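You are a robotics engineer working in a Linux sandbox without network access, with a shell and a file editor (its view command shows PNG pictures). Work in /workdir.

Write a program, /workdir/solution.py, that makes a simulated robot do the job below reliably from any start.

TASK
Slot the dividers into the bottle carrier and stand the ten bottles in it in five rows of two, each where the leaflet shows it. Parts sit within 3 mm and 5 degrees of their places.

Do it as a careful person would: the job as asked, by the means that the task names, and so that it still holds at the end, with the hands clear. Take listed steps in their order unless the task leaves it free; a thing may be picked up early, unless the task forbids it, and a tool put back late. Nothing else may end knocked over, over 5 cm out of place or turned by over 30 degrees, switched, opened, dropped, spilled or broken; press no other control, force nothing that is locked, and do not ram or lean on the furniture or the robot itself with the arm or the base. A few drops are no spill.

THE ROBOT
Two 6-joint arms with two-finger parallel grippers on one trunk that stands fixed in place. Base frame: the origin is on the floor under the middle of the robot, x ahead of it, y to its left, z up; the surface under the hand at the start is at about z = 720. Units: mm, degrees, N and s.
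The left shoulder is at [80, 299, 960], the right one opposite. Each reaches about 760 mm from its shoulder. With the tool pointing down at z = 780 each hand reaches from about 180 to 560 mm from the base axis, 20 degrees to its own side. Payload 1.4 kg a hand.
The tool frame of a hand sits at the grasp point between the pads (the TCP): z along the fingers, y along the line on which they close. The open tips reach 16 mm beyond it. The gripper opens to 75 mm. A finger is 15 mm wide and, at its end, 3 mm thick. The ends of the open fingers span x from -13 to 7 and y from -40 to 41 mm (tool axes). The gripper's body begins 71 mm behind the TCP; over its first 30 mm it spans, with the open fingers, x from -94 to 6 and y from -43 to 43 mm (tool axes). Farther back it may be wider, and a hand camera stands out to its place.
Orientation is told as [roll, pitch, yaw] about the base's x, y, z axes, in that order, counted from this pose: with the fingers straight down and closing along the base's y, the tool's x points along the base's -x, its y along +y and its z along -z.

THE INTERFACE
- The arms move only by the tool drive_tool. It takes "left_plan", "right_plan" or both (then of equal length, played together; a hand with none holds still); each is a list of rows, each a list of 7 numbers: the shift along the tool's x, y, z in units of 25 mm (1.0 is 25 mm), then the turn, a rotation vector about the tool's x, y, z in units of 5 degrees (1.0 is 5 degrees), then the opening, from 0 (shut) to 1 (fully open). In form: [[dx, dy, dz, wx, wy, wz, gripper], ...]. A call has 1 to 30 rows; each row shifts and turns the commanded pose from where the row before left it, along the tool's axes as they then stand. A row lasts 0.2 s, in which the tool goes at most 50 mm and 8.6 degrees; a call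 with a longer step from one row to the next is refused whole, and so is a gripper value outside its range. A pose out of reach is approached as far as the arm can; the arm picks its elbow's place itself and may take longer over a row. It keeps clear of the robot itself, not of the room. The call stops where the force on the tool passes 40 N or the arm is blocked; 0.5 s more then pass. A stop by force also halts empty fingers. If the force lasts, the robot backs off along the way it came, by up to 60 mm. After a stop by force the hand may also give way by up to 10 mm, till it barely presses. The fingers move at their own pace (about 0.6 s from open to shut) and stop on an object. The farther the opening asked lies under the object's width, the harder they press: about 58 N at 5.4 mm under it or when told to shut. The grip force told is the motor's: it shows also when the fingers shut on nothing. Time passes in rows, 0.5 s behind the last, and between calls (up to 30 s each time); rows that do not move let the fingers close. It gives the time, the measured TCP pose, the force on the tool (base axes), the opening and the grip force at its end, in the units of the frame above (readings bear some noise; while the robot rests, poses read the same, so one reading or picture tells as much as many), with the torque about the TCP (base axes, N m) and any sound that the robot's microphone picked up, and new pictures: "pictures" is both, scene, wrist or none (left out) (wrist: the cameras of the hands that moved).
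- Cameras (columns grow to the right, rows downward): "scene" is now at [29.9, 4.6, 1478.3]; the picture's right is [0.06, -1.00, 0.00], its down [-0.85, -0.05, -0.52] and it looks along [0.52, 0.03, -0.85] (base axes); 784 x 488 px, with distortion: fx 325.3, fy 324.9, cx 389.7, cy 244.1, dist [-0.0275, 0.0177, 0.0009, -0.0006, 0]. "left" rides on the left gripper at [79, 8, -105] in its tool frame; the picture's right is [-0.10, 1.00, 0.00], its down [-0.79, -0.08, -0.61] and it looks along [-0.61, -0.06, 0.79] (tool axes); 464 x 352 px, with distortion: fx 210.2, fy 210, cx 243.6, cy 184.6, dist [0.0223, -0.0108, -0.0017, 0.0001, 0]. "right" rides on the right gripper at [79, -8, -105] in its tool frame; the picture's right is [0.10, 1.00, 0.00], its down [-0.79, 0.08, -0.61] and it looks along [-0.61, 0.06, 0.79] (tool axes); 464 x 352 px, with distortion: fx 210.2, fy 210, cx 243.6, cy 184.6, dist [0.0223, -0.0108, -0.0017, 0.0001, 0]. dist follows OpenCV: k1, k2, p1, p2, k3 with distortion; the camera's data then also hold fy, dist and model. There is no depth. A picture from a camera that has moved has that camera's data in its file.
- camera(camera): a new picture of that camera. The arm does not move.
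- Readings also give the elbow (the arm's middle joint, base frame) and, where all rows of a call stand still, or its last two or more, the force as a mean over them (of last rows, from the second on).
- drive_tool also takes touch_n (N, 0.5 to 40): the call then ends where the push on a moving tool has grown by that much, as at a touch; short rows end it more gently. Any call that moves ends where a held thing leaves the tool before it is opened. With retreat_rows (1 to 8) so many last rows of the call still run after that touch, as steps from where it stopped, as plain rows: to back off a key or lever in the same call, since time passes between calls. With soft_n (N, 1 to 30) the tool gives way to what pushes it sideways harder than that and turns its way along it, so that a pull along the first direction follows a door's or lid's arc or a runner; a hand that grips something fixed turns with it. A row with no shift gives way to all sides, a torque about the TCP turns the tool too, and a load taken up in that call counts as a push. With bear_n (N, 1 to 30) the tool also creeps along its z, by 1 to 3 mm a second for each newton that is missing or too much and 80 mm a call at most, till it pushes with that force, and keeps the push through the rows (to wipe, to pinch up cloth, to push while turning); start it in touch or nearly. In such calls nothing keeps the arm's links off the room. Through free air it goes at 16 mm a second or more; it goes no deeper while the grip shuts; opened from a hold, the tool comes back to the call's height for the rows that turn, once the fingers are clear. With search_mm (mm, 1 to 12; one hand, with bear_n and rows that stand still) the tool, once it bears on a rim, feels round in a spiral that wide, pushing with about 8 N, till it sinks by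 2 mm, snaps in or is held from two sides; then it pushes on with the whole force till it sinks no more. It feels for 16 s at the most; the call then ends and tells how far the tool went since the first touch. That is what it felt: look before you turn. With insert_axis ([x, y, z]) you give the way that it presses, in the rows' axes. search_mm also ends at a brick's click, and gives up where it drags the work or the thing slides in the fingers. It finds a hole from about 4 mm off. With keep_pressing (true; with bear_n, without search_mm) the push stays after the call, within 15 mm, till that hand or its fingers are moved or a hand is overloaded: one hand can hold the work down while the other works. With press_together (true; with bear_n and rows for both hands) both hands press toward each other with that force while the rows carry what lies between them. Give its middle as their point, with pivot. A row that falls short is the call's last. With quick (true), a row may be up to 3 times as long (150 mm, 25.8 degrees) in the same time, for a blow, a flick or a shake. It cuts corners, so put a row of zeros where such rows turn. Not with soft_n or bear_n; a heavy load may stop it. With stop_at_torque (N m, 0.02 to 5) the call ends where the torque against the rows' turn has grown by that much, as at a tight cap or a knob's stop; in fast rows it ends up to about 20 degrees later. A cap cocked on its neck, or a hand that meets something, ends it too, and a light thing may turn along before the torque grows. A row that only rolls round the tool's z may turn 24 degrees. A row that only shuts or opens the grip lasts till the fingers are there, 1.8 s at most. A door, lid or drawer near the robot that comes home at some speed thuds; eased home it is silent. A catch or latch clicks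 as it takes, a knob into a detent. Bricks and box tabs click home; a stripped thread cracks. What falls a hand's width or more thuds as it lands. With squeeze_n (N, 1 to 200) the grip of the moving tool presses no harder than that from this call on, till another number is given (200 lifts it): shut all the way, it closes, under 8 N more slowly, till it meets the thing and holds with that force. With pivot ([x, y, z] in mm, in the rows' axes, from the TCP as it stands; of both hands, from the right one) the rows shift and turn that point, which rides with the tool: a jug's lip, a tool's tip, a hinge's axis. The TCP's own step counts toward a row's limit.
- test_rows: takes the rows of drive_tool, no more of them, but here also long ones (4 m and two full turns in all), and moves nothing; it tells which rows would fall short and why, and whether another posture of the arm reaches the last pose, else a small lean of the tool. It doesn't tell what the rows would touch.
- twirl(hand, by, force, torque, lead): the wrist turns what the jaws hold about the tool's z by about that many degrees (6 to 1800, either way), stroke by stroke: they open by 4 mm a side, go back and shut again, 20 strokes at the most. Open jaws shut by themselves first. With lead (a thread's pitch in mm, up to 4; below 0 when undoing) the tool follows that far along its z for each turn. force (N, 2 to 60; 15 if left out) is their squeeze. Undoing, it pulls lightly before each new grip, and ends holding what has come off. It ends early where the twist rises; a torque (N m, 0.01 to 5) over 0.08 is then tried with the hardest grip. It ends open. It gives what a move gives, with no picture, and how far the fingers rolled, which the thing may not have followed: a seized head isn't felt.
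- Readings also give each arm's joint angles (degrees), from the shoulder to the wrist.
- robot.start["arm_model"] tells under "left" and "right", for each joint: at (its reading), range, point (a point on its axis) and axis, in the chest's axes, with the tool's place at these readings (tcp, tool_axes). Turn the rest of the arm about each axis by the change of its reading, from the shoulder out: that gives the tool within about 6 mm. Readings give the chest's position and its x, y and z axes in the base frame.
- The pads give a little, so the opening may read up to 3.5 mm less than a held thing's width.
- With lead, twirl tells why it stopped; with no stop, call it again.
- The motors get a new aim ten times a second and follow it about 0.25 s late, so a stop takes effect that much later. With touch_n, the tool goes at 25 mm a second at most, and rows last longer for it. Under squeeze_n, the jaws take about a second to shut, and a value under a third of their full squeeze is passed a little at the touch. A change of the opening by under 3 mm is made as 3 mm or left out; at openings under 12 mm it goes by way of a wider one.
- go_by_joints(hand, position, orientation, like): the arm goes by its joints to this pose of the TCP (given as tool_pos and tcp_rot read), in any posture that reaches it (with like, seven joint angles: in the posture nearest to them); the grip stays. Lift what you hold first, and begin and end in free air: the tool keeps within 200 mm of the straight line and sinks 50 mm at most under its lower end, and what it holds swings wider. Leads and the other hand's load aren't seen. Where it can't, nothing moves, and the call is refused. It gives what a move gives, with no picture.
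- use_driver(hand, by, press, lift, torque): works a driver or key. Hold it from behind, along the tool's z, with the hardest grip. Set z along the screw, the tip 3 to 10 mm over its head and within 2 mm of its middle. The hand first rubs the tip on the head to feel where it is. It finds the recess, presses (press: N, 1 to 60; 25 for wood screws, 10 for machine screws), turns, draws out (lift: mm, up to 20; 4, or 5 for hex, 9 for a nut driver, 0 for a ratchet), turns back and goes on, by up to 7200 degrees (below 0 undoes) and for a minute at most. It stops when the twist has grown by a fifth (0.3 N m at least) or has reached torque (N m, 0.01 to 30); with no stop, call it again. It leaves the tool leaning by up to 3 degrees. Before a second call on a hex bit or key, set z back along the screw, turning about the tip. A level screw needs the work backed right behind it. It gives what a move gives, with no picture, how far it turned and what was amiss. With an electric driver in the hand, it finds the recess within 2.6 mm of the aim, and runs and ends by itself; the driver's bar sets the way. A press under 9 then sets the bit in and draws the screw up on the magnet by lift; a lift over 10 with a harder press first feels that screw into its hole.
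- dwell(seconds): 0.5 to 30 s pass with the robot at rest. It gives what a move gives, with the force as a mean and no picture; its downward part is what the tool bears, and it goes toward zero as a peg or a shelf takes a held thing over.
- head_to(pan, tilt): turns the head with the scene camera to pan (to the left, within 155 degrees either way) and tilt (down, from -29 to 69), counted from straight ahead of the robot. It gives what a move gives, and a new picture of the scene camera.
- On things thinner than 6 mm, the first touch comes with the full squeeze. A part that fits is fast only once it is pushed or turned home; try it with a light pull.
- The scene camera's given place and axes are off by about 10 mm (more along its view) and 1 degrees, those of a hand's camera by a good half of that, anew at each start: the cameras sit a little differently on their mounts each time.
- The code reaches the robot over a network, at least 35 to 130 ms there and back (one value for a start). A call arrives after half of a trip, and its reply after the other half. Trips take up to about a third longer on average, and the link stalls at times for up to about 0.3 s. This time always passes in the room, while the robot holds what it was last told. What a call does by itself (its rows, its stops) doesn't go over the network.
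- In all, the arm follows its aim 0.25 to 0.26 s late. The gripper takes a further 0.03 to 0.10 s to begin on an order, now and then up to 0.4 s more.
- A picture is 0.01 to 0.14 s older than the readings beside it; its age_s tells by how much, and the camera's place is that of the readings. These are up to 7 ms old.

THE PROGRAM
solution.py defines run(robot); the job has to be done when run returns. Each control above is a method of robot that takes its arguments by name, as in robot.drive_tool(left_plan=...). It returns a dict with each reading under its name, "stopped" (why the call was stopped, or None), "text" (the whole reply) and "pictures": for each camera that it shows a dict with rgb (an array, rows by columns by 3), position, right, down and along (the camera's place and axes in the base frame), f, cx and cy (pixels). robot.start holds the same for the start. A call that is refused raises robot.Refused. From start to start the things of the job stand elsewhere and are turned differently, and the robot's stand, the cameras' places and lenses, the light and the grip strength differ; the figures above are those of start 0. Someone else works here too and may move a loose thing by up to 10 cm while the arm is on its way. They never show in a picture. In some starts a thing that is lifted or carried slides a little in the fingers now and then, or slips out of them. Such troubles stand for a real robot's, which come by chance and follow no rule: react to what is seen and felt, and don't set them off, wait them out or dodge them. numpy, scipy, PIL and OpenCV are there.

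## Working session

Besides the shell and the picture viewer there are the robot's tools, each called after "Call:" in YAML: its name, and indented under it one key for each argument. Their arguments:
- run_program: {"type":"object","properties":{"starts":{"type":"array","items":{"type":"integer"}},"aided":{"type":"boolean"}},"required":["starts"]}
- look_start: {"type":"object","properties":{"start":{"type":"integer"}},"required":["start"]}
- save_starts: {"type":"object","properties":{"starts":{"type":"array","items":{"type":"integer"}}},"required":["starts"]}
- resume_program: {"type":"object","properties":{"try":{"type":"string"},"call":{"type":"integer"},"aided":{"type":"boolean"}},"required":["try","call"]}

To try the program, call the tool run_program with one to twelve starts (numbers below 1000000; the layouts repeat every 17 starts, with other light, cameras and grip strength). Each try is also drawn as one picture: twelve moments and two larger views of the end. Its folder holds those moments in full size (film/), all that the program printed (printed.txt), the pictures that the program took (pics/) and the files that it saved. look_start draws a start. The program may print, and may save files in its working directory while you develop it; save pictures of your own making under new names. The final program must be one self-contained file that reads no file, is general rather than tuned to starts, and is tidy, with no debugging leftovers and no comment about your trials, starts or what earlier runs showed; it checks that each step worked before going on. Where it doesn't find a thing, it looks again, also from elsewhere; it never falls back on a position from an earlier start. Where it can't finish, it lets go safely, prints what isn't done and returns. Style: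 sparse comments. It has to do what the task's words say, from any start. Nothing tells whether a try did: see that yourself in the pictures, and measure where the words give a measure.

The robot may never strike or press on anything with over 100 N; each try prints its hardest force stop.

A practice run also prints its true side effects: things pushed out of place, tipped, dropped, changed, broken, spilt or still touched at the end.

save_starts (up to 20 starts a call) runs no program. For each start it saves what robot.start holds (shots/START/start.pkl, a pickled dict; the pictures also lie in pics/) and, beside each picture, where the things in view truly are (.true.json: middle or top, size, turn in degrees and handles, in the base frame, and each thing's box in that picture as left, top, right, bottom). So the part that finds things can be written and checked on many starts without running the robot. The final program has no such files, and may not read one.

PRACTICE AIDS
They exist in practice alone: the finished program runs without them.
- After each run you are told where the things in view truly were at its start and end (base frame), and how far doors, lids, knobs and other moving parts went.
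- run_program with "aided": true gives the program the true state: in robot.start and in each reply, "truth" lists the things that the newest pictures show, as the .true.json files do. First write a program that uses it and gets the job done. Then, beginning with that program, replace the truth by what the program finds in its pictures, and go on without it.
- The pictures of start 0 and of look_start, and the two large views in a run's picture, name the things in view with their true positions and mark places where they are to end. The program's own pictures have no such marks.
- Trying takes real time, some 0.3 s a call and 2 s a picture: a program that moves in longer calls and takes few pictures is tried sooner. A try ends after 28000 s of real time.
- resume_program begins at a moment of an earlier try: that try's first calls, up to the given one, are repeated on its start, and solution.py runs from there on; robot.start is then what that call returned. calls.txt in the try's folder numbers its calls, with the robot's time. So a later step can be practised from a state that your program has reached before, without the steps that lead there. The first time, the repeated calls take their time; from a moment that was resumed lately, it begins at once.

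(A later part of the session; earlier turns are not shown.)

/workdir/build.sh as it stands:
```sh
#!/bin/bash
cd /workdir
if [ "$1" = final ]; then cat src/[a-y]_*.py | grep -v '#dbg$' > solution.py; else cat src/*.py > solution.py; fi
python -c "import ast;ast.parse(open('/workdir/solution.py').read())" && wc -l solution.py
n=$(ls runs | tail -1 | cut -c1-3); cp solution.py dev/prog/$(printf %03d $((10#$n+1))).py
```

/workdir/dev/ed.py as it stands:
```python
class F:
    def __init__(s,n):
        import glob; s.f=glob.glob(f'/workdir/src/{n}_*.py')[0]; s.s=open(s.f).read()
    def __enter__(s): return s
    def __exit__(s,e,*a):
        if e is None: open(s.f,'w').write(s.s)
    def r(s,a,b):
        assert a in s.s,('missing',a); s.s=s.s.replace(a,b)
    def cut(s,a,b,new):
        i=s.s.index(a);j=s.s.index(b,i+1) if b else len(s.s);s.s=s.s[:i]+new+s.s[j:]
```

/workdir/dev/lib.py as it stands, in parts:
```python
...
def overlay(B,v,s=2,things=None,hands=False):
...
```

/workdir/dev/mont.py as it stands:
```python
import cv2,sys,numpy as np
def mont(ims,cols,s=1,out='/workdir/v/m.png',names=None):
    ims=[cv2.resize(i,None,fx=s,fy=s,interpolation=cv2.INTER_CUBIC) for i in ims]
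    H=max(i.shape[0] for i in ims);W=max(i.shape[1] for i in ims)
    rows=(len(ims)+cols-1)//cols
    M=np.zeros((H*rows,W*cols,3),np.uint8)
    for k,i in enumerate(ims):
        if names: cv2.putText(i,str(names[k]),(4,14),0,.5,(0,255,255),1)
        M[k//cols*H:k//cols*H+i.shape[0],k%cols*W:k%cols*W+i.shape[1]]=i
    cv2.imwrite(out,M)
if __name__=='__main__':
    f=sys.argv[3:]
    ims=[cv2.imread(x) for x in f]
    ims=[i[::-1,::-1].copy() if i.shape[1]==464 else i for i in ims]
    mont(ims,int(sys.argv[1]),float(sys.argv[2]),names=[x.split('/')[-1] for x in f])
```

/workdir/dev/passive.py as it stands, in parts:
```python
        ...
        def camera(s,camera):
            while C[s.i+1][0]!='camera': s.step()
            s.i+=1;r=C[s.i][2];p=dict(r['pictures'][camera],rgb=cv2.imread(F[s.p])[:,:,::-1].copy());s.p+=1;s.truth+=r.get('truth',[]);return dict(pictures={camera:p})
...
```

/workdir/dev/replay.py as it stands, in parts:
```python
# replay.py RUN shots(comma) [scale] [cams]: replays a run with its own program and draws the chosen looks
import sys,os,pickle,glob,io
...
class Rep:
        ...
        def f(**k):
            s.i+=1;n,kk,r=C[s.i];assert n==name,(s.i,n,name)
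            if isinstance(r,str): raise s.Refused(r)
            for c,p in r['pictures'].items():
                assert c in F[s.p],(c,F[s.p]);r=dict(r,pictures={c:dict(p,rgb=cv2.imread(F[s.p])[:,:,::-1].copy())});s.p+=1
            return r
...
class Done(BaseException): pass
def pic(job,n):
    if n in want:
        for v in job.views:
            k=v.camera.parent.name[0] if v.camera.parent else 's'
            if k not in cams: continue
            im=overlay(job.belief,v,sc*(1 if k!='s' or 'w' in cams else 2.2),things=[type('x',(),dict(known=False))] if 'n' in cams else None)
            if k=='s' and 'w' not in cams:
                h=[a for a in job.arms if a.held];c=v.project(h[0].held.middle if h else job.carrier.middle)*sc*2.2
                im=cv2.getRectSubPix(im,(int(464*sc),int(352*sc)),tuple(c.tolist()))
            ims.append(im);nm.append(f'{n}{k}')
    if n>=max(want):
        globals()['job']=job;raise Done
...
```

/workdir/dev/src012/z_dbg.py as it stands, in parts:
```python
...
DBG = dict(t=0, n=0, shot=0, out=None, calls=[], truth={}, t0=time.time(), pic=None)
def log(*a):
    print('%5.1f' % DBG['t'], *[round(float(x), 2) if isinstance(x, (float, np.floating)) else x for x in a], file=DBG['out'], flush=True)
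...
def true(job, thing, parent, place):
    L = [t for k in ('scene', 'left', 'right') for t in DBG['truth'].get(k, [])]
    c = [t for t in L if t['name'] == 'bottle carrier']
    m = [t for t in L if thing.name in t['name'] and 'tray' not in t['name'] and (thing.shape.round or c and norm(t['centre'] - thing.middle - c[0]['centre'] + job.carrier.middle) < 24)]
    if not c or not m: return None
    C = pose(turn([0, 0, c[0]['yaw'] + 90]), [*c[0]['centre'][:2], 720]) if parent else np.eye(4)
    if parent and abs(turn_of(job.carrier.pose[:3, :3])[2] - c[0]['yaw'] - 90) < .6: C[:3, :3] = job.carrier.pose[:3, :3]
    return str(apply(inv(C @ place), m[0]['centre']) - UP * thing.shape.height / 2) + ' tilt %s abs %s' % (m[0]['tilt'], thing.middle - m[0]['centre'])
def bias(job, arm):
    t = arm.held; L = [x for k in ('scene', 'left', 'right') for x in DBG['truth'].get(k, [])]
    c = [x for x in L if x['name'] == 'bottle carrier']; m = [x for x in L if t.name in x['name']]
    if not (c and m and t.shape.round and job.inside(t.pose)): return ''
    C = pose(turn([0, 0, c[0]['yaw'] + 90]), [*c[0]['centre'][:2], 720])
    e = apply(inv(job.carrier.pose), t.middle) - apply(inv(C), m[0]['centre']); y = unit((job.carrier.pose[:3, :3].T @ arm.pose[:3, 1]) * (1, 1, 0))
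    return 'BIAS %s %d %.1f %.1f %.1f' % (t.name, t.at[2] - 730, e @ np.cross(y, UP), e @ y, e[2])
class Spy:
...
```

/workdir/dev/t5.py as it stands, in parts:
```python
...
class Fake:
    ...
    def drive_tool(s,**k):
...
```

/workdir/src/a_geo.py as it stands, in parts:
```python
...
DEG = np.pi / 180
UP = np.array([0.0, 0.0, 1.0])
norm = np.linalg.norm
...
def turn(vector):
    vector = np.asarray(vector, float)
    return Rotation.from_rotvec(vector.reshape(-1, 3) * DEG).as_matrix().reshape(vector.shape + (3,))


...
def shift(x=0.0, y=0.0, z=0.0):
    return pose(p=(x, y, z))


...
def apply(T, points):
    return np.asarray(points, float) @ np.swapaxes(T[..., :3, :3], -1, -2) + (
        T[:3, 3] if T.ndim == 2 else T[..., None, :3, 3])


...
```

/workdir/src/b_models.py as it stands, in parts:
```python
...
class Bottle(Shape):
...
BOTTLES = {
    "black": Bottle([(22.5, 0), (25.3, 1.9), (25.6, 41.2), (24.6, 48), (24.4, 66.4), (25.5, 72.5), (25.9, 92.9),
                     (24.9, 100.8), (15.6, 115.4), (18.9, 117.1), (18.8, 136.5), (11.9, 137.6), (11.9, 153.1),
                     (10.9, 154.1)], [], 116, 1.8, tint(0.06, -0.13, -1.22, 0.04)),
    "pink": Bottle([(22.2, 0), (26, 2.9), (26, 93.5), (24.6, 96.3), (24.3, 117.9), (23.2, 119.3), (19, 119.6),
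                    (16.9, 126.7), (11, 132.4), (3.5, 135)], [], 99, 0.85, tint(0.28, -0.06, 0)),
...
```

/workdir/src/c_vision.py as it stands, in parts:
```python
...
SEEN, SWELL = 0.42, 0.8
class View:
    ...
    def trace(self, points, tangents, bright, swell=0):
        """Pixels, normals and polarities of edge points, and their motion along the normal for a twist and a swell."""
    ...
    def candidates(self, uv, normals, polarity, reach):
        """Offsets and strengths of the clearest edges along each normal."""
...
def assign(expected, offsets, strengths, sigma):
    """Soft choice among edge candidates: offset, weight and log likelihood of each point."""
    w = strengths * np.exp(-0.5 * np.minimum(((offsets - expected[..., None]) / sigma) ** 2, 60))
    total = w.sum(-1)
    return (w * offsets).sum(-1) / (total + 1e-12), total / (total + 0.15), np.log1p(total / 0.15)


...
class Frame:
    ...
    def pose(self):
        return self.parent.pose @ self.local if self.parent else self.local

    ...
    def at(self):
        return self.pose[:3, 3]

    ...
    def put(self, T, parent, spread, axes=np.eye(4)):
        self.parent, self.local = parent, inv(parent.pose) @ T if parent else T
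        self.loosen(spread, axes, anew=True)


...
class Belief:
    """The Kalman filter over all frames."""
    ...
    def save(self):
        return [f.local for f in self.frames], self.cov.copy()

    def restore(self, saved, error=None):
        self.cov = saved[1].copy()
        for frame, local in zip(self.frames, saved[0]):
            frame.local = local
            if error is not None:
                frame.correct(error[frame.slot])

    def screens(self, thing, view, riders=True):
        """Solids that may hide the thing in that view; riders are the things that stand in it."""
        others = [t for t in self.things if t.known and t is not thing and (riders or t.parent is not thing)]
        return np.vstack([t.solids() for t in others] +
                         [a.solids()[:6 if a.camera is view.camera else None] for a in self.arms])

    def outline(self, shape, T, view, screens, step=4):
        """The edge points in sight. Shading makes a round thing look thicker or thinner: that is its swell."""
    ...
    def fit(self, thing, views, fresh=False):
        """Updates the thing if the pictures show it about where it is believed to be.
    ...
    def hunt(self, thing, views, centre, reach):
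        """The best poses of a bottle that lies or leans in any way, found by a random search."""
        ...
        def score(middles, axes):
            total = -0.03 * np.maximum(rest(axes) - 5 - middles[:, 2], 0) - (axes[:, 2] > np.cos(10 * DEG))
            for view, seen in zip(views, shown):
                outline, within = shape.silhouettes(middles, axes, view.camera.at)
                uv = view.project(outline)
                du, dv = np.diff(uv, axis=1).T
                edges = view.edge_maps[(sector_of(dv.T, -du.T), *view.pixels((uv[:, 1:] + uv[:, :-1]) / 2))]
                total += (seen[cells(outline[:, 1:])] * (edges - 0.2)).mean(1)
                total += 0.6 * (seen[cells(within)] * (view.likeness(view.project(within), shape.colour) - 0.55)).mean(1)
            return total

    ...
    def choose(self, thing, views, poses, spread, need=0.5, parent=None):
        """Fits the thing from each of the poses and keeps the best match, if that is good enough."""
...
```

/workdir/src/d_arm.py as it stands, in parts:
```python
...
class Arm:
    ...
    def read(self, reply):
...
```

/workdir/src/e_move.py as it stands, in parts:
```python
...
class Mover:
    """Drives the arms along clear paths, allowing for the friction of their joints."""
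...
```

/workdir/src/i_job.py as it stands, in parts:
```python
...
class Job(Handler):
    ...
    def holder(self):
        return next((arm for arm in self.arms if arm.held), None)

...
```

```bash
cd /workdir/runs; grep -n -B26 "coral does not get" 012_start22/out.txt | grep -E "steer|nudge|TROUBLE|follow" | cut -c1-190; echo; grep -n -B14 "caught on" 012_start21/out.txt | grep -v -E "shot|look" | cut -c1-190 | head -14; echo; grep -n -E -B8 "^98[23].*REPLY" 012_start21/out.txt | grep -v -E "shot|look"| cut -c1-220
```

```text
704-542.7    steer [ -4.15   2.98 -10.4    1.     0.3    1.17]
705-544.7     nudge [ 0.    0.74  0.    0.46  0.   -0.34] got [-0.09  2.34 -2.04  2.04  0.03 -0.4 ] urge [0. 0. 0. 0. 0. 0.]
709-544.7    steer [ 2.58 -1.65  5.2  -0.47 -1.87  1.54]
710-546.6     nudge [ 0.   -0.78  0.    0.    0.58  1.05] got [-0.   -0.41 -0.6  -0.21  0.28  1.09] urge [0. 0. 0. 0. 0. 0.]
714-546.6    steer [-4.33  2.48 -2.65  0.67 -0.21  0.55]
715-548.5     nudge [0.   0.   0.   0.79 0.   0.  ] got [-0.06  0.03 -0.57  1.44 -0.21 -0.08] urge [0. 0. 0. 0. 0. 0.]
719-548.5    steer [ 2.2   0.02 -4.08  0.31 -1.59  0.67]
720-550.4     nudge [ 0.    0.    0.   -0.52  0.   -0.61] got [ 0.02 -0.16 -1.16 -0.57  0.16 -0.64] urge [0. 0. 0. 0. 0. 0.]
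725-550.4    steer [ -6.31   2.63 -15.06   0.72  -0.02   1.  ]
726:550.4 TROUBLE the coral does not get over its cell

487-392.2   hold 0.77 slid [ 1.62  0.81 -5.75] [ 0.38 -0.84  0.  ] w 45.8 BIAS pink 93 0.9 1.4 -2.0
488-392.2 STAND pink
489-392.2    steer [ 3.09 -3.28 11.58 -0.73 -0.04  0.22]
490-394.1     nudge [ 0.   -1.08  0.    0.   -0.64  0.  ] got [ 0.05 -0.81 -0.1   0.   -0.87  0.05] urge [0. 0. 0. 0. 0. 0.]
493-394.1   hold 0.72 slid [-0.08 -0.09  0.14] [-0.02 -0.07  0.  ] w 45.8 BIAS pink 100 0.7 1.0 -1.0
494-394.1    steer [1.38 1.15 4.62 0.23 0.82 0.55]
495-397.5    follow left 10 pink short [-0.    0.87  1.24  0.49 -0.24 -0.2 ] way [ 0  1  1 -1  1  1] err [ 4.23 -2.06 13.26]
498-397.5   hold 0.7 slid [-13.83  -5.17   1.48] [-2.45  6.59 -0.04] w 45.8 BIAS pink 57 -0.2 0.3 -1.8
499:397.5 TROUBLE the pink is caught on something

1356-978.5   hold 0.73 slid [-1.21  0.22  0.14] [-0.03  0.16 -0.  ] w 41.1 
1357-978.5 STAND yellow
1358-981.2    follow right 6 yellow short [ 0.11 -0.26  0.35  0.53 -0.3  -0.  ] way [-1  1  1 -1 -1  0] err [-1.25  1.17 -1.07]
1361-981.2   hold 0.76 slid [-0.17 -0.01  0.09] [-0.08 -0.11  0.  ] w 41.1 
1362-981.2    steer [ 4.73 -2.26  1.23 -0.07 -1.06 -0.32]
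1363:982.8 REPLY drive_tool stopped in row 4 (right hand): the force on the tool passed its limit at 40 N (the readings are from after the stop); the commanded pose is now the measured one {'stops so far': '1, the hardes
1364:983.6 REPLY go_by_joints None {'stops so far': '1, the hardest at 40 N'}
```

```bash
cd /workdir/dev && cat > creep.py <<'E'
import re,sys,glob,numpy as np,collections
np.set_printoptions(precision=2,suppress=True,linewidth=200)
S=collections.defaultdict(list);Rn=collections.defaultdict(list)
for d in sorted(glob.glob('/workdir/runs/%s*'%sys.argv[1])):
    held=None
    for l in open(d+'/out.txt'):
        if ' PICK ' in l: name=l.split()[2];held=None
        if 'gripped' in l: held=name
        if 'nudge' in l:
            V=[np.array(x.split(),float) for x in re.findall(r'\[([-\d. e+]*)\]',l)]
            x=np.where(V[0]==0,V[1],np.nan);S[held].append(x);Rn[d[-7:],held].append(x)
for k,v in S.items(): v=np.array(v);print('%-8s'%k,len(v),np.nanmean(v,0),np.nanstd(v,0))
for k,v in Rn.items():
    v=np.array(v)
    if len(v)>3 and abs(np.nan_to_num(v).mean(0)).max()>.22: print(k,len(v),np.nan_to_num(v).mean(0))
E
python creep.py 012 2>/dev/null; grep -E "^5[23][0-9].*(follow|PICK)" ../runs/012_start22/out.txt | cut -c1-170
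```

```text
divider  63 [ 0.   -0.    0.06 -0.05 -0.01  0.  ] [0.06 0.06 0.39 0.15 0.06 0.05]
pink     60 [-0.   -0.   -0.02  0.09  0.02  0.01] [0.06 0.08 0.23 0.24 0.07 0.04]
black    61 [ 0.   -0.02  0.18 -0.02 -0.01  0.06] [0.05 0.05 0.32 0.1  0.08 0.15]
green    49 [-0.01 -0.02  0.05  0.1  -0.01  0.  ] [0.05 0.08 0.34 0.24 0.05 0.04]
blue     34 [ 0.02 -0.02  0.02 -0.03  0.    0.03] [0.05 0.05 0.1  0.08 0.06 0.04]
coral    49 [-0.   -0.01 -0.16  0.02  0.02  0.01] [0.07 0.07 0.4  0.12 0.08 0.05]
None     76 [-0.05 -0.14 -0.02  0.19 -0.02 -0.  ] [0.16 0.17 0.27 0.37 0.07 0.06]
lilac    37 [-0.02 -0.   -0.12 -0.02 -0.02 -0.01] [0.07 0.04 0.37 0.06 0.06 0.06]
purple   38 [-0.02 -0.02  0.21 -0.05 -0.01  0.03] [0.06 0.05 0.41 0.18 0.07 0.13]
white    53 [ 0.03 -0.01  0.    0.05 -0.01  0.04] [0.06 0.05 0.12 0.16 0.07 0.07]
yellow   35 [ 0.   -0.01  0.09  0.07  0.   -0.03] [0.06 0.08 0.33 0.11 0.07 0.08]
grey     30 [-0.01 -0.02  0.02 -0.02  0.02  0.03] [0.04 0.03 0.08 0.06 0.04 0.05]
('start22', 'pink') 6 [-0.05 -0.09 -0.33  0.05 -0.01  0.  ]
('start22', 'green') 5 [ 0.   -0.01 -0.32  0.19  0.01  0.01]
('start22', 'coral') 17 [-0.05 -0.02 -0.41  0.02  0.   -0.01]
('start22', 'lilac') 12 [-0.02 -0.01 -0.33  0.   -0.02 -0.02]
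('start25', 'divider') 11 [-0.02  0.01  0.46 -0.07 -0.02  0.01]
('start25', 'black') 14 [ 0.02 -0.02  0.52  0.01 -0.    0.1 ]
('start25', 'green') 16 [ 0.02 -0.02  0.27 -0.    0.    0.02]
('start25', 'purple') 10 [-0.03 -0.03  0.81 -0.16 -0.03  0.04]
('start25', 'yellow') 6 [ 0.02 -0.03  0.31  0.03  0.02 -0.01]
('start27', 'divider') 8 [ 0.04  0.    0.22 -0.02 -0.   -0.02]
('start27', 'yellow') 6 [-0.03 -0.03  0.38 -0.01  0.01  0.01]
('start29', 'divider') 5 [ 0.02 -0.01 -0.29  0.05  0.   -0.  ]
('start29', 'black') 8 [ 0.02 -0.01  0.35 -0.03 -0.   -0.  ]
520.5    follow left 16 None short [ 0.32 -0.11  0.16 -0.03 -0.59 -0.1 ] way [-1 -1  1 -1  1  1] err [1.07 0.07 1.83]
523.4    follow left 7 None short [ 0.03 -0.01  0.28  0.44  0.   -0.3 ] way [-1  1  1 -1  0 -1] err [ 0.52 -0.19  0.37]
527.3    follow left 6 coral short [-0.    0.03 -0.56 -0.3  -0.   -0.  ] way [ 0 -1 -1  1  0  0] err [ 2.95 -1.16  2.76]
532.6    follow right 18 None short [-0.09  0.42  0.69 -0.54 -0.09 -0.02] way [ 1  1 -1 -1 -1 -1] err [-0.72  0.95  0.38]
```

```bash
cd /workdir/dev && cat > e2.py <<'E'
from ed import F
with F('e') as f:
    f.r("arm.bias = np.clip(arm.bias + short * way, -0.6, 0.6)","arm.bias = np.clip(arm.bias + short * way, -MOST_BIAS, MOST_BIAS)")
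    f.r('''        return urge + 0.25 * way * ((arm.q - before) * way < 0.4 * abs(step))
''','''        moved = arm.q - before
        creep = np.clip(moved, -0.6, 0.6) * (way == 0) * (abs(moved) > 0.12)
        arm.bias = np.clip(arm.bias - creep * (0, 0.2, 0.5, 0.2, 0, 0), -MOST_BIAS, MOST_BIAS)
        return urge + 0.25 * way * (moved * way < 0.4 * abs(step))
''')
    f.r("'urge', urge) #dbg","'urge', urge, 'bias', arm.bias) #dbg")
    f.r('''COARSENESS = np.array([0.15, 0.3, 0.4, 0.15, 0.12, 0.12])


''','')
with F('d') as f:
    f.r('''0.15, 0.2, 0.2])
''','''0.15, 0.2, 0.2])
COARSENESS = np.array([0.15, 0.3, 0.4, 0.15, 0.12, 0.12])
MOST_BIAS = np.array([0.6, 0.6, 1.0, 0.6, 0.6, 0.6])
''')
with F('z') as f:
    f.r('''            try: r = getattr(s.r, name)(**k)
''','''            try: r = s.drop(k) if DBG.get('drop') and name == 'drive_tool' else getattr(s.r, name)(**k)
''')
    f.r('''    def __getattr__(s, name):''','''    def drop(s, k):
        n = DBG.pop('drop'); (key, rows), = k.items(); rows = [list(r) for r in rows[:n]]
        for r in rows[-2:]: r[6] = 1
        s.r.drive_tool(**{key: rows})
        return dict(s.r.drive_tool(**{key: [[0] * 7]}), stopped='EMULATED drop in row %d' % n)
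    def __getattr__(s, name):''')
    f.r('''_run = run
''','''DROPS = 0.5
_travel = Mover.travel
def travel(self, arm, goal, opening=0):
    t = arm.held
    if t and t.shape.round and t.name not in DBG:
        rng = np.random.default_rng(int(DBG['t'] * 10)); DBG[t.name] = 1
        if rng.random() < DROPS: DBG['drop'] = int(rng.integers(5, 11))
    _travel(self, arm, goal, opening)
Mover.travel = travel
_run = run
''')
E
python e2.py; cat > hu.py <<'E'
import sys,os,time
run__,shot__=sys.argv[1:3];names=sys.argv[3:]
sys.argv=['x',run__,shot__]
exec(open('replay.py').read())
new={};exec('\n'.join(open(f).read() for f in sorted(glob.glob('/workdir/src/[a-c]_*.py'))).replace("(axes[:, 2] > np.cos(10 * DEG))","0" if not names else "(axes[:, 2] > np.cos(10 * DEG))"),new)
Belief.hunt=new['Belief'].hunt;Bottle.silhouettes=new['Bottle'].silhouettes
B=job.belief;sv=B.save()
for b in job.bottles:
    if names and b.name not in names: continue
    t0=time.time();m=b.middle;P=B.hunt(b,job.views,b.at[:2],(200,200));t1=time.time();P2=B.hunt(b,job.views,(560,80),(260,660));t2=time.time()
    q=B.choose(b,job.views,P+P2,(4,4,4,3,3,3),.45)
    print(b.name,'%.1f %.1f %.1f'%(t1-t0,t2-t1,time.time()-t2),len(P),len(P2),[int(norm(apply(T,b.shape.middle)-m)) for T in P[:3]+P2[:3]],'q %.2f'%q,b.middle-m,b.pose[:3,2],true(job,b,None,np.eye(4)))
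    if not names: B.restore(sv)
mont([overlay(B,v,1.3) for v in job.views],3)
E
(python hu.py 012_start22 3 > /tmp/h1.txt 2>&1 &  python hu.py 012_start26 3 > /tmp/h2.txt 2>&1; wait); cut -c1-130 /tmp/h1.txt /tmp/h2.txt; grep -E "^521.9.*shot" ../runs/011_start3/out.txt; grep -E "^(2[0-9]{2})\..*shot" ../runs/012_start24/out.txt | head -12 | tr '\n' ' '
```

```text
black 1.3 1.4 0.4 8 6 [11, 4, 8, 7, 14, 10] q 0.73 [-0.33  0.31  2.15] [ 0.   -0.01  1.  ] [ 399.   -360.    723.95] tilt 0 abs [1
pink 0.9 1.4 0.3 8 8 [6, 2, 16, 631, 624, 618] q 0.80 [ 0.17  0.56 -0.01] [-0.01 -0.01  1.  ] [418.  313.  724.5] tilt 0 abs [-15.
green 0.9 1.3 0.0 1 1 [1, 0] q 0.79 [-0.34 -0.11  0.02] [0.   0.01 1.  ] [ 571.   -229.    723.95] tilt 0 abs [ 5.42 19.76 -1.34]
blue 0.8 1.4 0.3 8 8 [4, 5, 17, 7, 14, 21] q 0.81 [ 0.    0.09 -0.19] [-0.  0.  1.] [ 399.   -270.    723.95] tilt 0 abs [ 6.6  13
coral 0.9 1.4 0.1 2 2 [1, 1, 1, 2] q 0.73 [ 0.01  0.08 -0.17] [ 0. -0.  1.] [427.   227.   724.29] tilt 0 abs [-12.8   14.93  -1.0
lilac 0.8 1.3 0.0 1 1 [1, 2] q 0.76 [-0.02 -0.16 -0.16] [0. 0. 1.] [ 571.   -401.    723.95] tilt 0 abs [11.88 19.44 -0.75]
purple 0.9 1.4 0.1 2 2 [1, 0, 2, 0] q 0.68 [-0.05 -0.01 -0.32] [0. 0. 1.] [ 485.   -229.    724.29] tilt 0 abs [ 4.83 16.51 -0.6 ]
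white 0.9 1.4 0.3 8 8 [8, 3, 9, 2, 15, 765] q 0.74 [ 0.07 -0.07  1.3 ] [-0.  0. -1.] [410.   398.   724.25] tilt 0 abs [-19.16  14
yellow 0.9 1.3 0.0 1 2 [4, 5, 6] q 0.76 [-0.35  0.13  0.82] [-0.  0.  1.] [ 485.   -401.    724.39] tilt 0 abs [11.67 16.42 -0.48]
grey 0.9 1.4 0.2 2 8 [3, 1, 3, 1, 9] q 0.71 [ 1.31 -0.53 -1.45] [-0.03  0.01  1.  ] [ 540.   -315.    724.39] tilt 0 abs [ 9.85 18
black 1.3 1.4 0.4 8 8 [1, 9, 26, 1, 17, 12] q 0.76 [ 0.08 -0.18 -0.05] [-0.  0.  1.] [ 399.   -360.    723.95] tilt 0 abs [ 4.2   
pink 0.9 1.4 0.3 7 8 [14, 10, 21, 15, 9, 448] q 0.79 [-0.13 -0.16 -0.  ] [0.   0.01 1.  ] [414.  347.  724.5] tilt 0 abs [-7.58  0
green 0.9 1.3 0.0 1 1 [1, 0] q 0.79 [-0.19 -0.08  0.2 ] [0. 0. 1.] [ 571.   -229.    723.95] tilt 0 abs [ 1.85  3.06 -0.46]
blue 0.9 1.3 0.3 8 8 [1, 13, 13, 1, 13, 8] q 0.82 [-0.03 -0.13  0.34] [-0. -0.  1.] [ 399.   -270.    723.95] tilt 0 abs [ 2.3   0
coral 0.9 1.3 0.3 6 7 [1, 2, 7, 1, 3, 13] q 0.72 [ 0.11 -0.02  0.15] [-0.  0.  1.] [405.   261.   724.29] tilt 0 abs [-6.12  0.85 
lilac 0.9 1.4 0.1 2 2 [0, 6, 5, 4] q 0.71 [-0.49  0.3   0.61] [-0. -0.  1.] [ 571.   -401.    723.95] tilt 0 abs [ 4.47  3.1  -0.5
purple 0.9 1.5 0.1 2 2 [0, 3, 0, 1] q 0.69 [-0.   -0.01 -0.33] [0. 0. 1.] [ 485.   -229.    724.29] tilt 0 abs [ 1.69  1.6  -0.87]
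white 0.9 1.4 0.3 8 8 [9, 36, 5, 8, 497, 499] q 0.75 [ 0.54  0.56 -1.22] [-0. -0.  1.] [423.   432.   724.25] tilt 0 abs [-7.92  2
yellow 0.9 1.3 0.1 2 2 [4, 15, 2, 14] q 0.78 [-0.45  0.09  0.48] [-0.  0.  1.] [ 485.   -401.    724.39] tilt 0 abs [ 4.75  1.43 -
grey 0.9 1.4 0.3 4 8 [2, 3, 5, 1, 5, 6] q 0.69 [-0.04  0.24  0.39] [-0.   -0.01  1.  ] [ 540.   -315.    724.39] tilt 0 abs [ 3.33
521.9   shot 133 call 569
201.5   shot 29 call 169 210.9   shot 30 call 176 220.3   shot 31 call 183 229.6   shot 32 call 190 238.9   shot 33 call 197 253.1   shot 34 call 205 266.9   shot 35 call 213 280.7   shot 36 call 221 294.4   shot 37 call 229 
```

```bash
cd /workdir/dev && cat > fl.py <<'E'
import sys,os,time,collections
run__,last=sys.argv[1:3]
sys.argv=['x',run__,last]
src=open('replay.py').read()
rec=[]
def hook(job,n):
    if len(job.views)<3 or (n%4 and job.holder()): return
    B=job.belief
    for b in job.bottles:
        if b.parent or not b.known: continue
        sv=B.save();T=b.pose;r=[]
        for k in (0,1):
            b.put(T@pose(turn([180,0,0]),UP*b.shape.height) if k else T,None,(2,2,3,1,1,1))
            q=B.fit(b,job.views);ss=[]
            for v in job.views:
                p,t,br,sw=B.outline(b.shape,b.pose,v,B.screens(b,v),3);m=abs(br).sum(1)>0
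                if m.sum()<2: ss.append((0,0,0));continue
                uv,nn,pol,_=v.trace(p[m],t[m],br[m]);w=assign(np.zeros(len(uv)),*v.candidates(uv,nn,pol,4),.8)[1];ss.append((len(w),w.mean(),norm(v.camera.at-b.middle)))
            r.append((q,ss));B.restore(sv)
        rec.append((b.name,min(norm(v.camera.at-b.middle) for v in job.views),r))
exec(src.replace("def pic(job,n):\n","def pic(job,n):\n    hook(job,n)\n"))
for name in BOTTLES:
    s='%-7s'%name
    for lo,hi in((0,300),(300,999)):
        R=[r for n,d,r in rec if n==name and lo<d<hi and r[0][0] and r[1][0]]
        d=np.array([r[0][0]-r[1][0] for r in R]);s+=' | n%3d dq %.2f±%.2f'%(len(d),d.mean(),d.std())
    for lo,hi in((1,300),(300,600),(600,1200)):
        S=[np.array([x[1] for n,d,r in rec if n==name for x in r[k][1] if lo<x[2]<hi]) for k in(0,1)]
        if len(S[0]): s+=' | %.2f±%.2f vs %.2f±%.2f'%(S[0].mean(),S[0].std(),S[1].mean(),S[1].std())
    print(s)
E
(python fl.py 012_start22 220 > /tmp/h1.txt 2>/dev/null &  python fl.py 012_start23 220 > /tmp/h2.txt 2>/dev/null; wait); cat /tmp/h1.txt /tmp/h2.txt; python hu.py 011_start3 133 pink & python hu.py 012_start24 36 pink; wait
```

```text
black   | n 22 dq 0.49±0.09 | n  7 dq 0.49±0.04
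pink    | n 19 dq 0.25±0.11 | n  9 dq 0.20±0.07
green   | n 18 dq 0.30±0.08 | n 19 dq 0.24±0.13
blue    | n 27 dq 0.30±0.11 | n 10 dq 0.28±0.10
coral   | n 23 dq 0.12±0.06 | n 15 dq 0.11±0.08 | 0.62±0.12 vs 0.20±0.04 | 0.41±0.13 vs 0.10±0.07 | 0.46±0.07 vs 0.09±0.07
lilac   | n 16 dq 0.27±0.06 | n 27 dq 0.24±0.11
purple  | n 42 dq 0.07±0.08 | n 22 dq 0.02±0.06 | 0.78±0.06 vs 0.00±0.00 | 0.60±0.15 vs 0.05±0.05 | 0.08±0.08 vs 0.07±0.07
white   | n 17 dq 0.01±0.02 | n 34 dq 0.01±0.05 | 0.43±0.22 vs 0.00±0.00 | 0.18±0.06 vs 0.00±0.00 | 0.19±0.12 vs 0.00±0.00
yellow  | n 23 dq 0.11±0.04 | n 27 dq 0.09±0.04
grey    | n 43 dq 0.11±0.06 | n 24 dq 0.11±0.05 | 0.78±0.04 vs 0.01±0.01 | 0.62±0.19 vs 0.00±0.00 | 0.70±0.12 vs 0.00±0.01
black   | n 22 dq 0.48±0.03 | n  6 dq 0.40±0.05
pink    | n 16 dq 0.24±0.09 | n 11 dq 0.06±0.07
green   | n 21 dq 0.29±0.05 | n 18 dq 0.25±0.09
blue    | n 31 dq 0.25±0.10 | n 10 dq 0.22±0.11
coral   | n 35 dq 0.09±0.04 | n 11 dq 0.09±0.02 | 0.72±0.13 vs 0.15±0.03 | 0.66±0.14 vs 0.05±0.05 | 0.31±0.08 vs 0.05±0.03
lilac   | n 12 dq 0.26±0.06 | n 27 dq 0.26±0.06
purple  | n 41 dq 0.04±0.07 | n 10 dq 0.01±0.02 | 0.55±0.19 vs 0.12±0.07 | 0.51±0.20 vs 0.01±0.04 | 0.06±0.10 vs 0.06±0.04
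white   | n 14 dq 0.05±0.06 | n 29 dq 0.01±0.05 | 0.60±0.21 vs 0.00±0.01 | 0.19±0.19 vs 0.00±0.00 | 0.16±0.12 vs 0.00±0.00
yellow  | n 23 dq 0.09±0.04 | n 23 dq 0.11±0.09
grey    | n 31 dq 0.10±0.04 | n 21 dq 0.06±0.06 | 0.77±0.07 vs 0.03±0.02 | 0.73±0.14 vs 0.01±0.01 | 0.65±0.14 vs 0.00±0.00
pink 1.3 1.4 0.4 8 8 [108, 97, 116, 558, 604, 524] q 0.67 [ 91.55   6.72 -63.01] [0.99 0.05 0.14] [503.  314.  703.5] tilt 81 abs [36.58 -1.2   1.86]
pink 1.3 1.3 0.2 8 8 [114, 142, 115, 113, 399, 208] q 0.80 [ -37.4   164.97 -130.6 ] [-0.02  1.    0.02] [465.  558.  678.5] tilt 90 abs [ 0.19  2.11 -1.66]
```

```bash
cd /workdir/dev && sed -i 's/mont(\[overlay(B,v,1.3) for v in job.views\],3)/mont([overlay(B,v,1.4 if v.camera.parent else 1,[b for b in job.bottles if b.name in names]) for v in job.views],3)/' hu.py && python hu.py 012_start24 36 pink
```

```text
pink 1.3 1.3 0.4 8 8 [108, 97, 116, 558, 604, 524] q 0.67 [ 91.55   6.72 -63.01] [0.99 0.05 0.14] [503.  314.  703.5] tilt 81 abs [36.58 -1.2   1.86]
```

View /workdir/v/m.png

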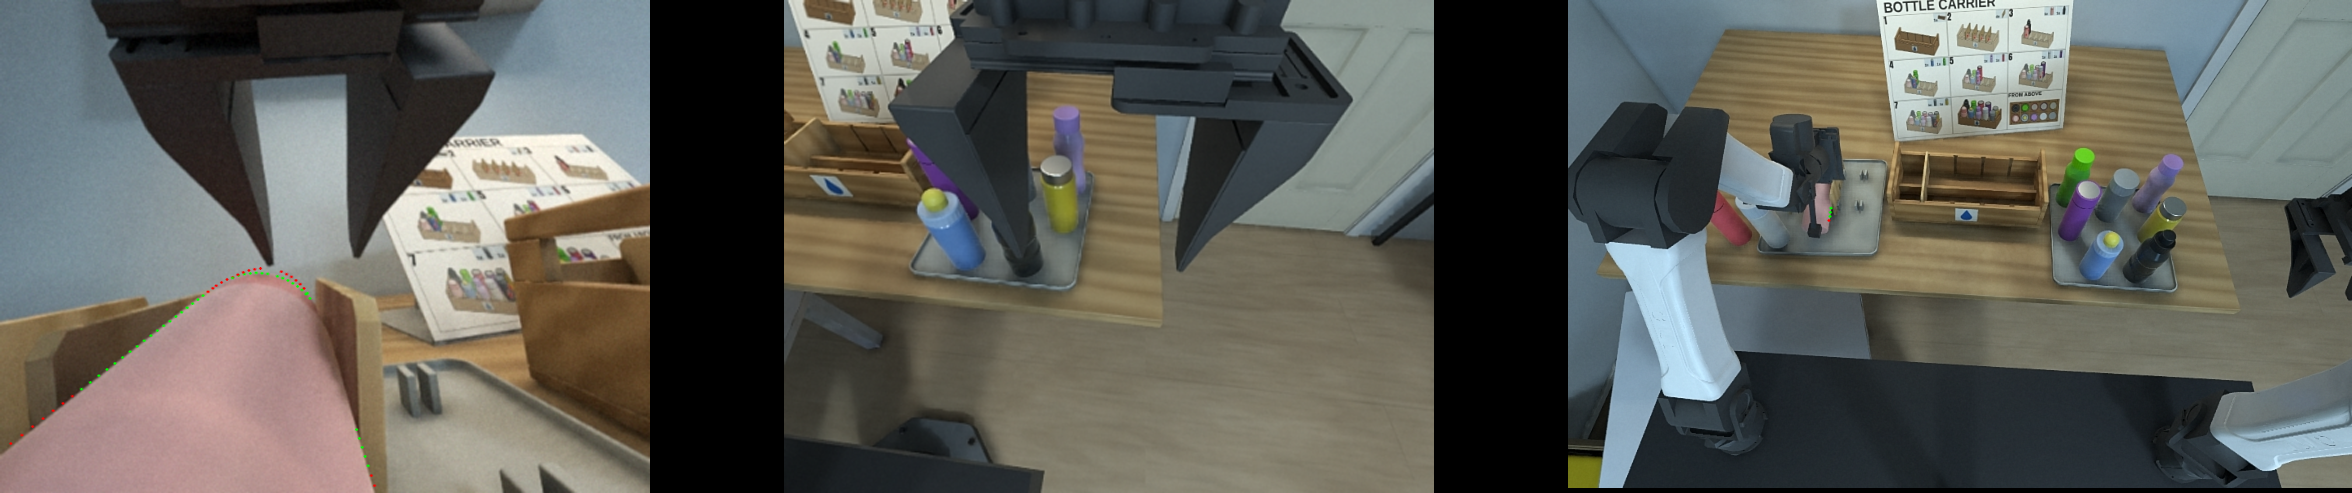

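```bash
cd /workdir/dev && cat > e3.py <<'E'
from ed import F
with F('c') as f:
    f.r('''name, shape, False, True
''','''name, shape, False, True
        self.cap_evidence = None
''')
    f.r('''    def fit(self''','''    def seam_share(self, thing, views):
        """How clearly the seam of a bottle's cap shows where it is expected."""
        found = [0] * 4
        for view in views:
            edges = self.outline(thing.shape, thing.pose, view, self.screens(thing, view), 3)
            seam = edges[2].any(1)
            if seam.any():
                uv, normals, polarity, _ = view.trace(*(e[seam] for e in edges))
                found += list(assign(np.zeros(len(uv)), *view.candidates(uv, normals, polarity, 4), 1)[1])
        return np.mean(found)

    def fit(self''')
with F('f') as f:
    f.r('''            qualities[thing] = self.belief.fit(thing, self.views)
''','''            qualities[thing] = self.belief.fit(thing, self.views)
            if not arms and not thing.parent and None not in (thing.cap_evidence, qualities[thing]):
                qualities[thing] = self.reconsider(thing, qualities[thing])
''')
    f.r('''    def find(self''','''    def reconsider(self, bottle, quality):
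        """A bottle that has toppled looks much the same end for end or shifted along itself, so those are tried too."""
        belief, T, results = self.belief, bottle.pose, []
        saved, shifts = belief.save(), range(-36, 37, 12) if abs(T[2, 2]) < 0.98 else (0,)
        for end, known in ((T, quality), (T @ pose(turn([180, 0, 0]), UP * bottle.shape.height), 0)):
            poses = [end @ shift(z=z) for z in shifts if z or not known]
            known = belief.choose(bottle, self.views, poses, (4, 4, 1.5, 1, 1, 2), max(known + 0.05, SEEN)) or known
            results.append((known, known + belief.seam_share(bottle, self.views) * (known >= SEEN), belief.save()))
            belief.restore(saved)
        evidence = bottle.cap_evidence + results[0][1] - results[1][1]
        log('  reconsider', bottle.name, evidence, np.array([r[:2] for r in results]).ravel()) if evidence < 1 else 0 #dbg
        quality, _, saved = results[int(evidence < 0)]
        bottle.cap_evidence = min(abs(evidence), 1)
        belief.restore(saved)
        return quality

    def find(self''')
    f.r('''            self.belief.choose(thing, self.views, poses, (4, 4, 4, 3, 3, 3), need + 0.03)
''','''            if quality := self.belief.choose(thing, self.views, poses, (4, 4, 4, 3, 3, 3), need + 0.03):
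                thing.cap_evidence = 0
                self.reconsider(thing, quality)
            need = quality or need #dbg
''')
    f.r(", self.belief.fit(thing, self.views), 'true'",", 'true'")
E
python e3.py && cd .. && ./build.sh
```

```text
1899 solution.py
```

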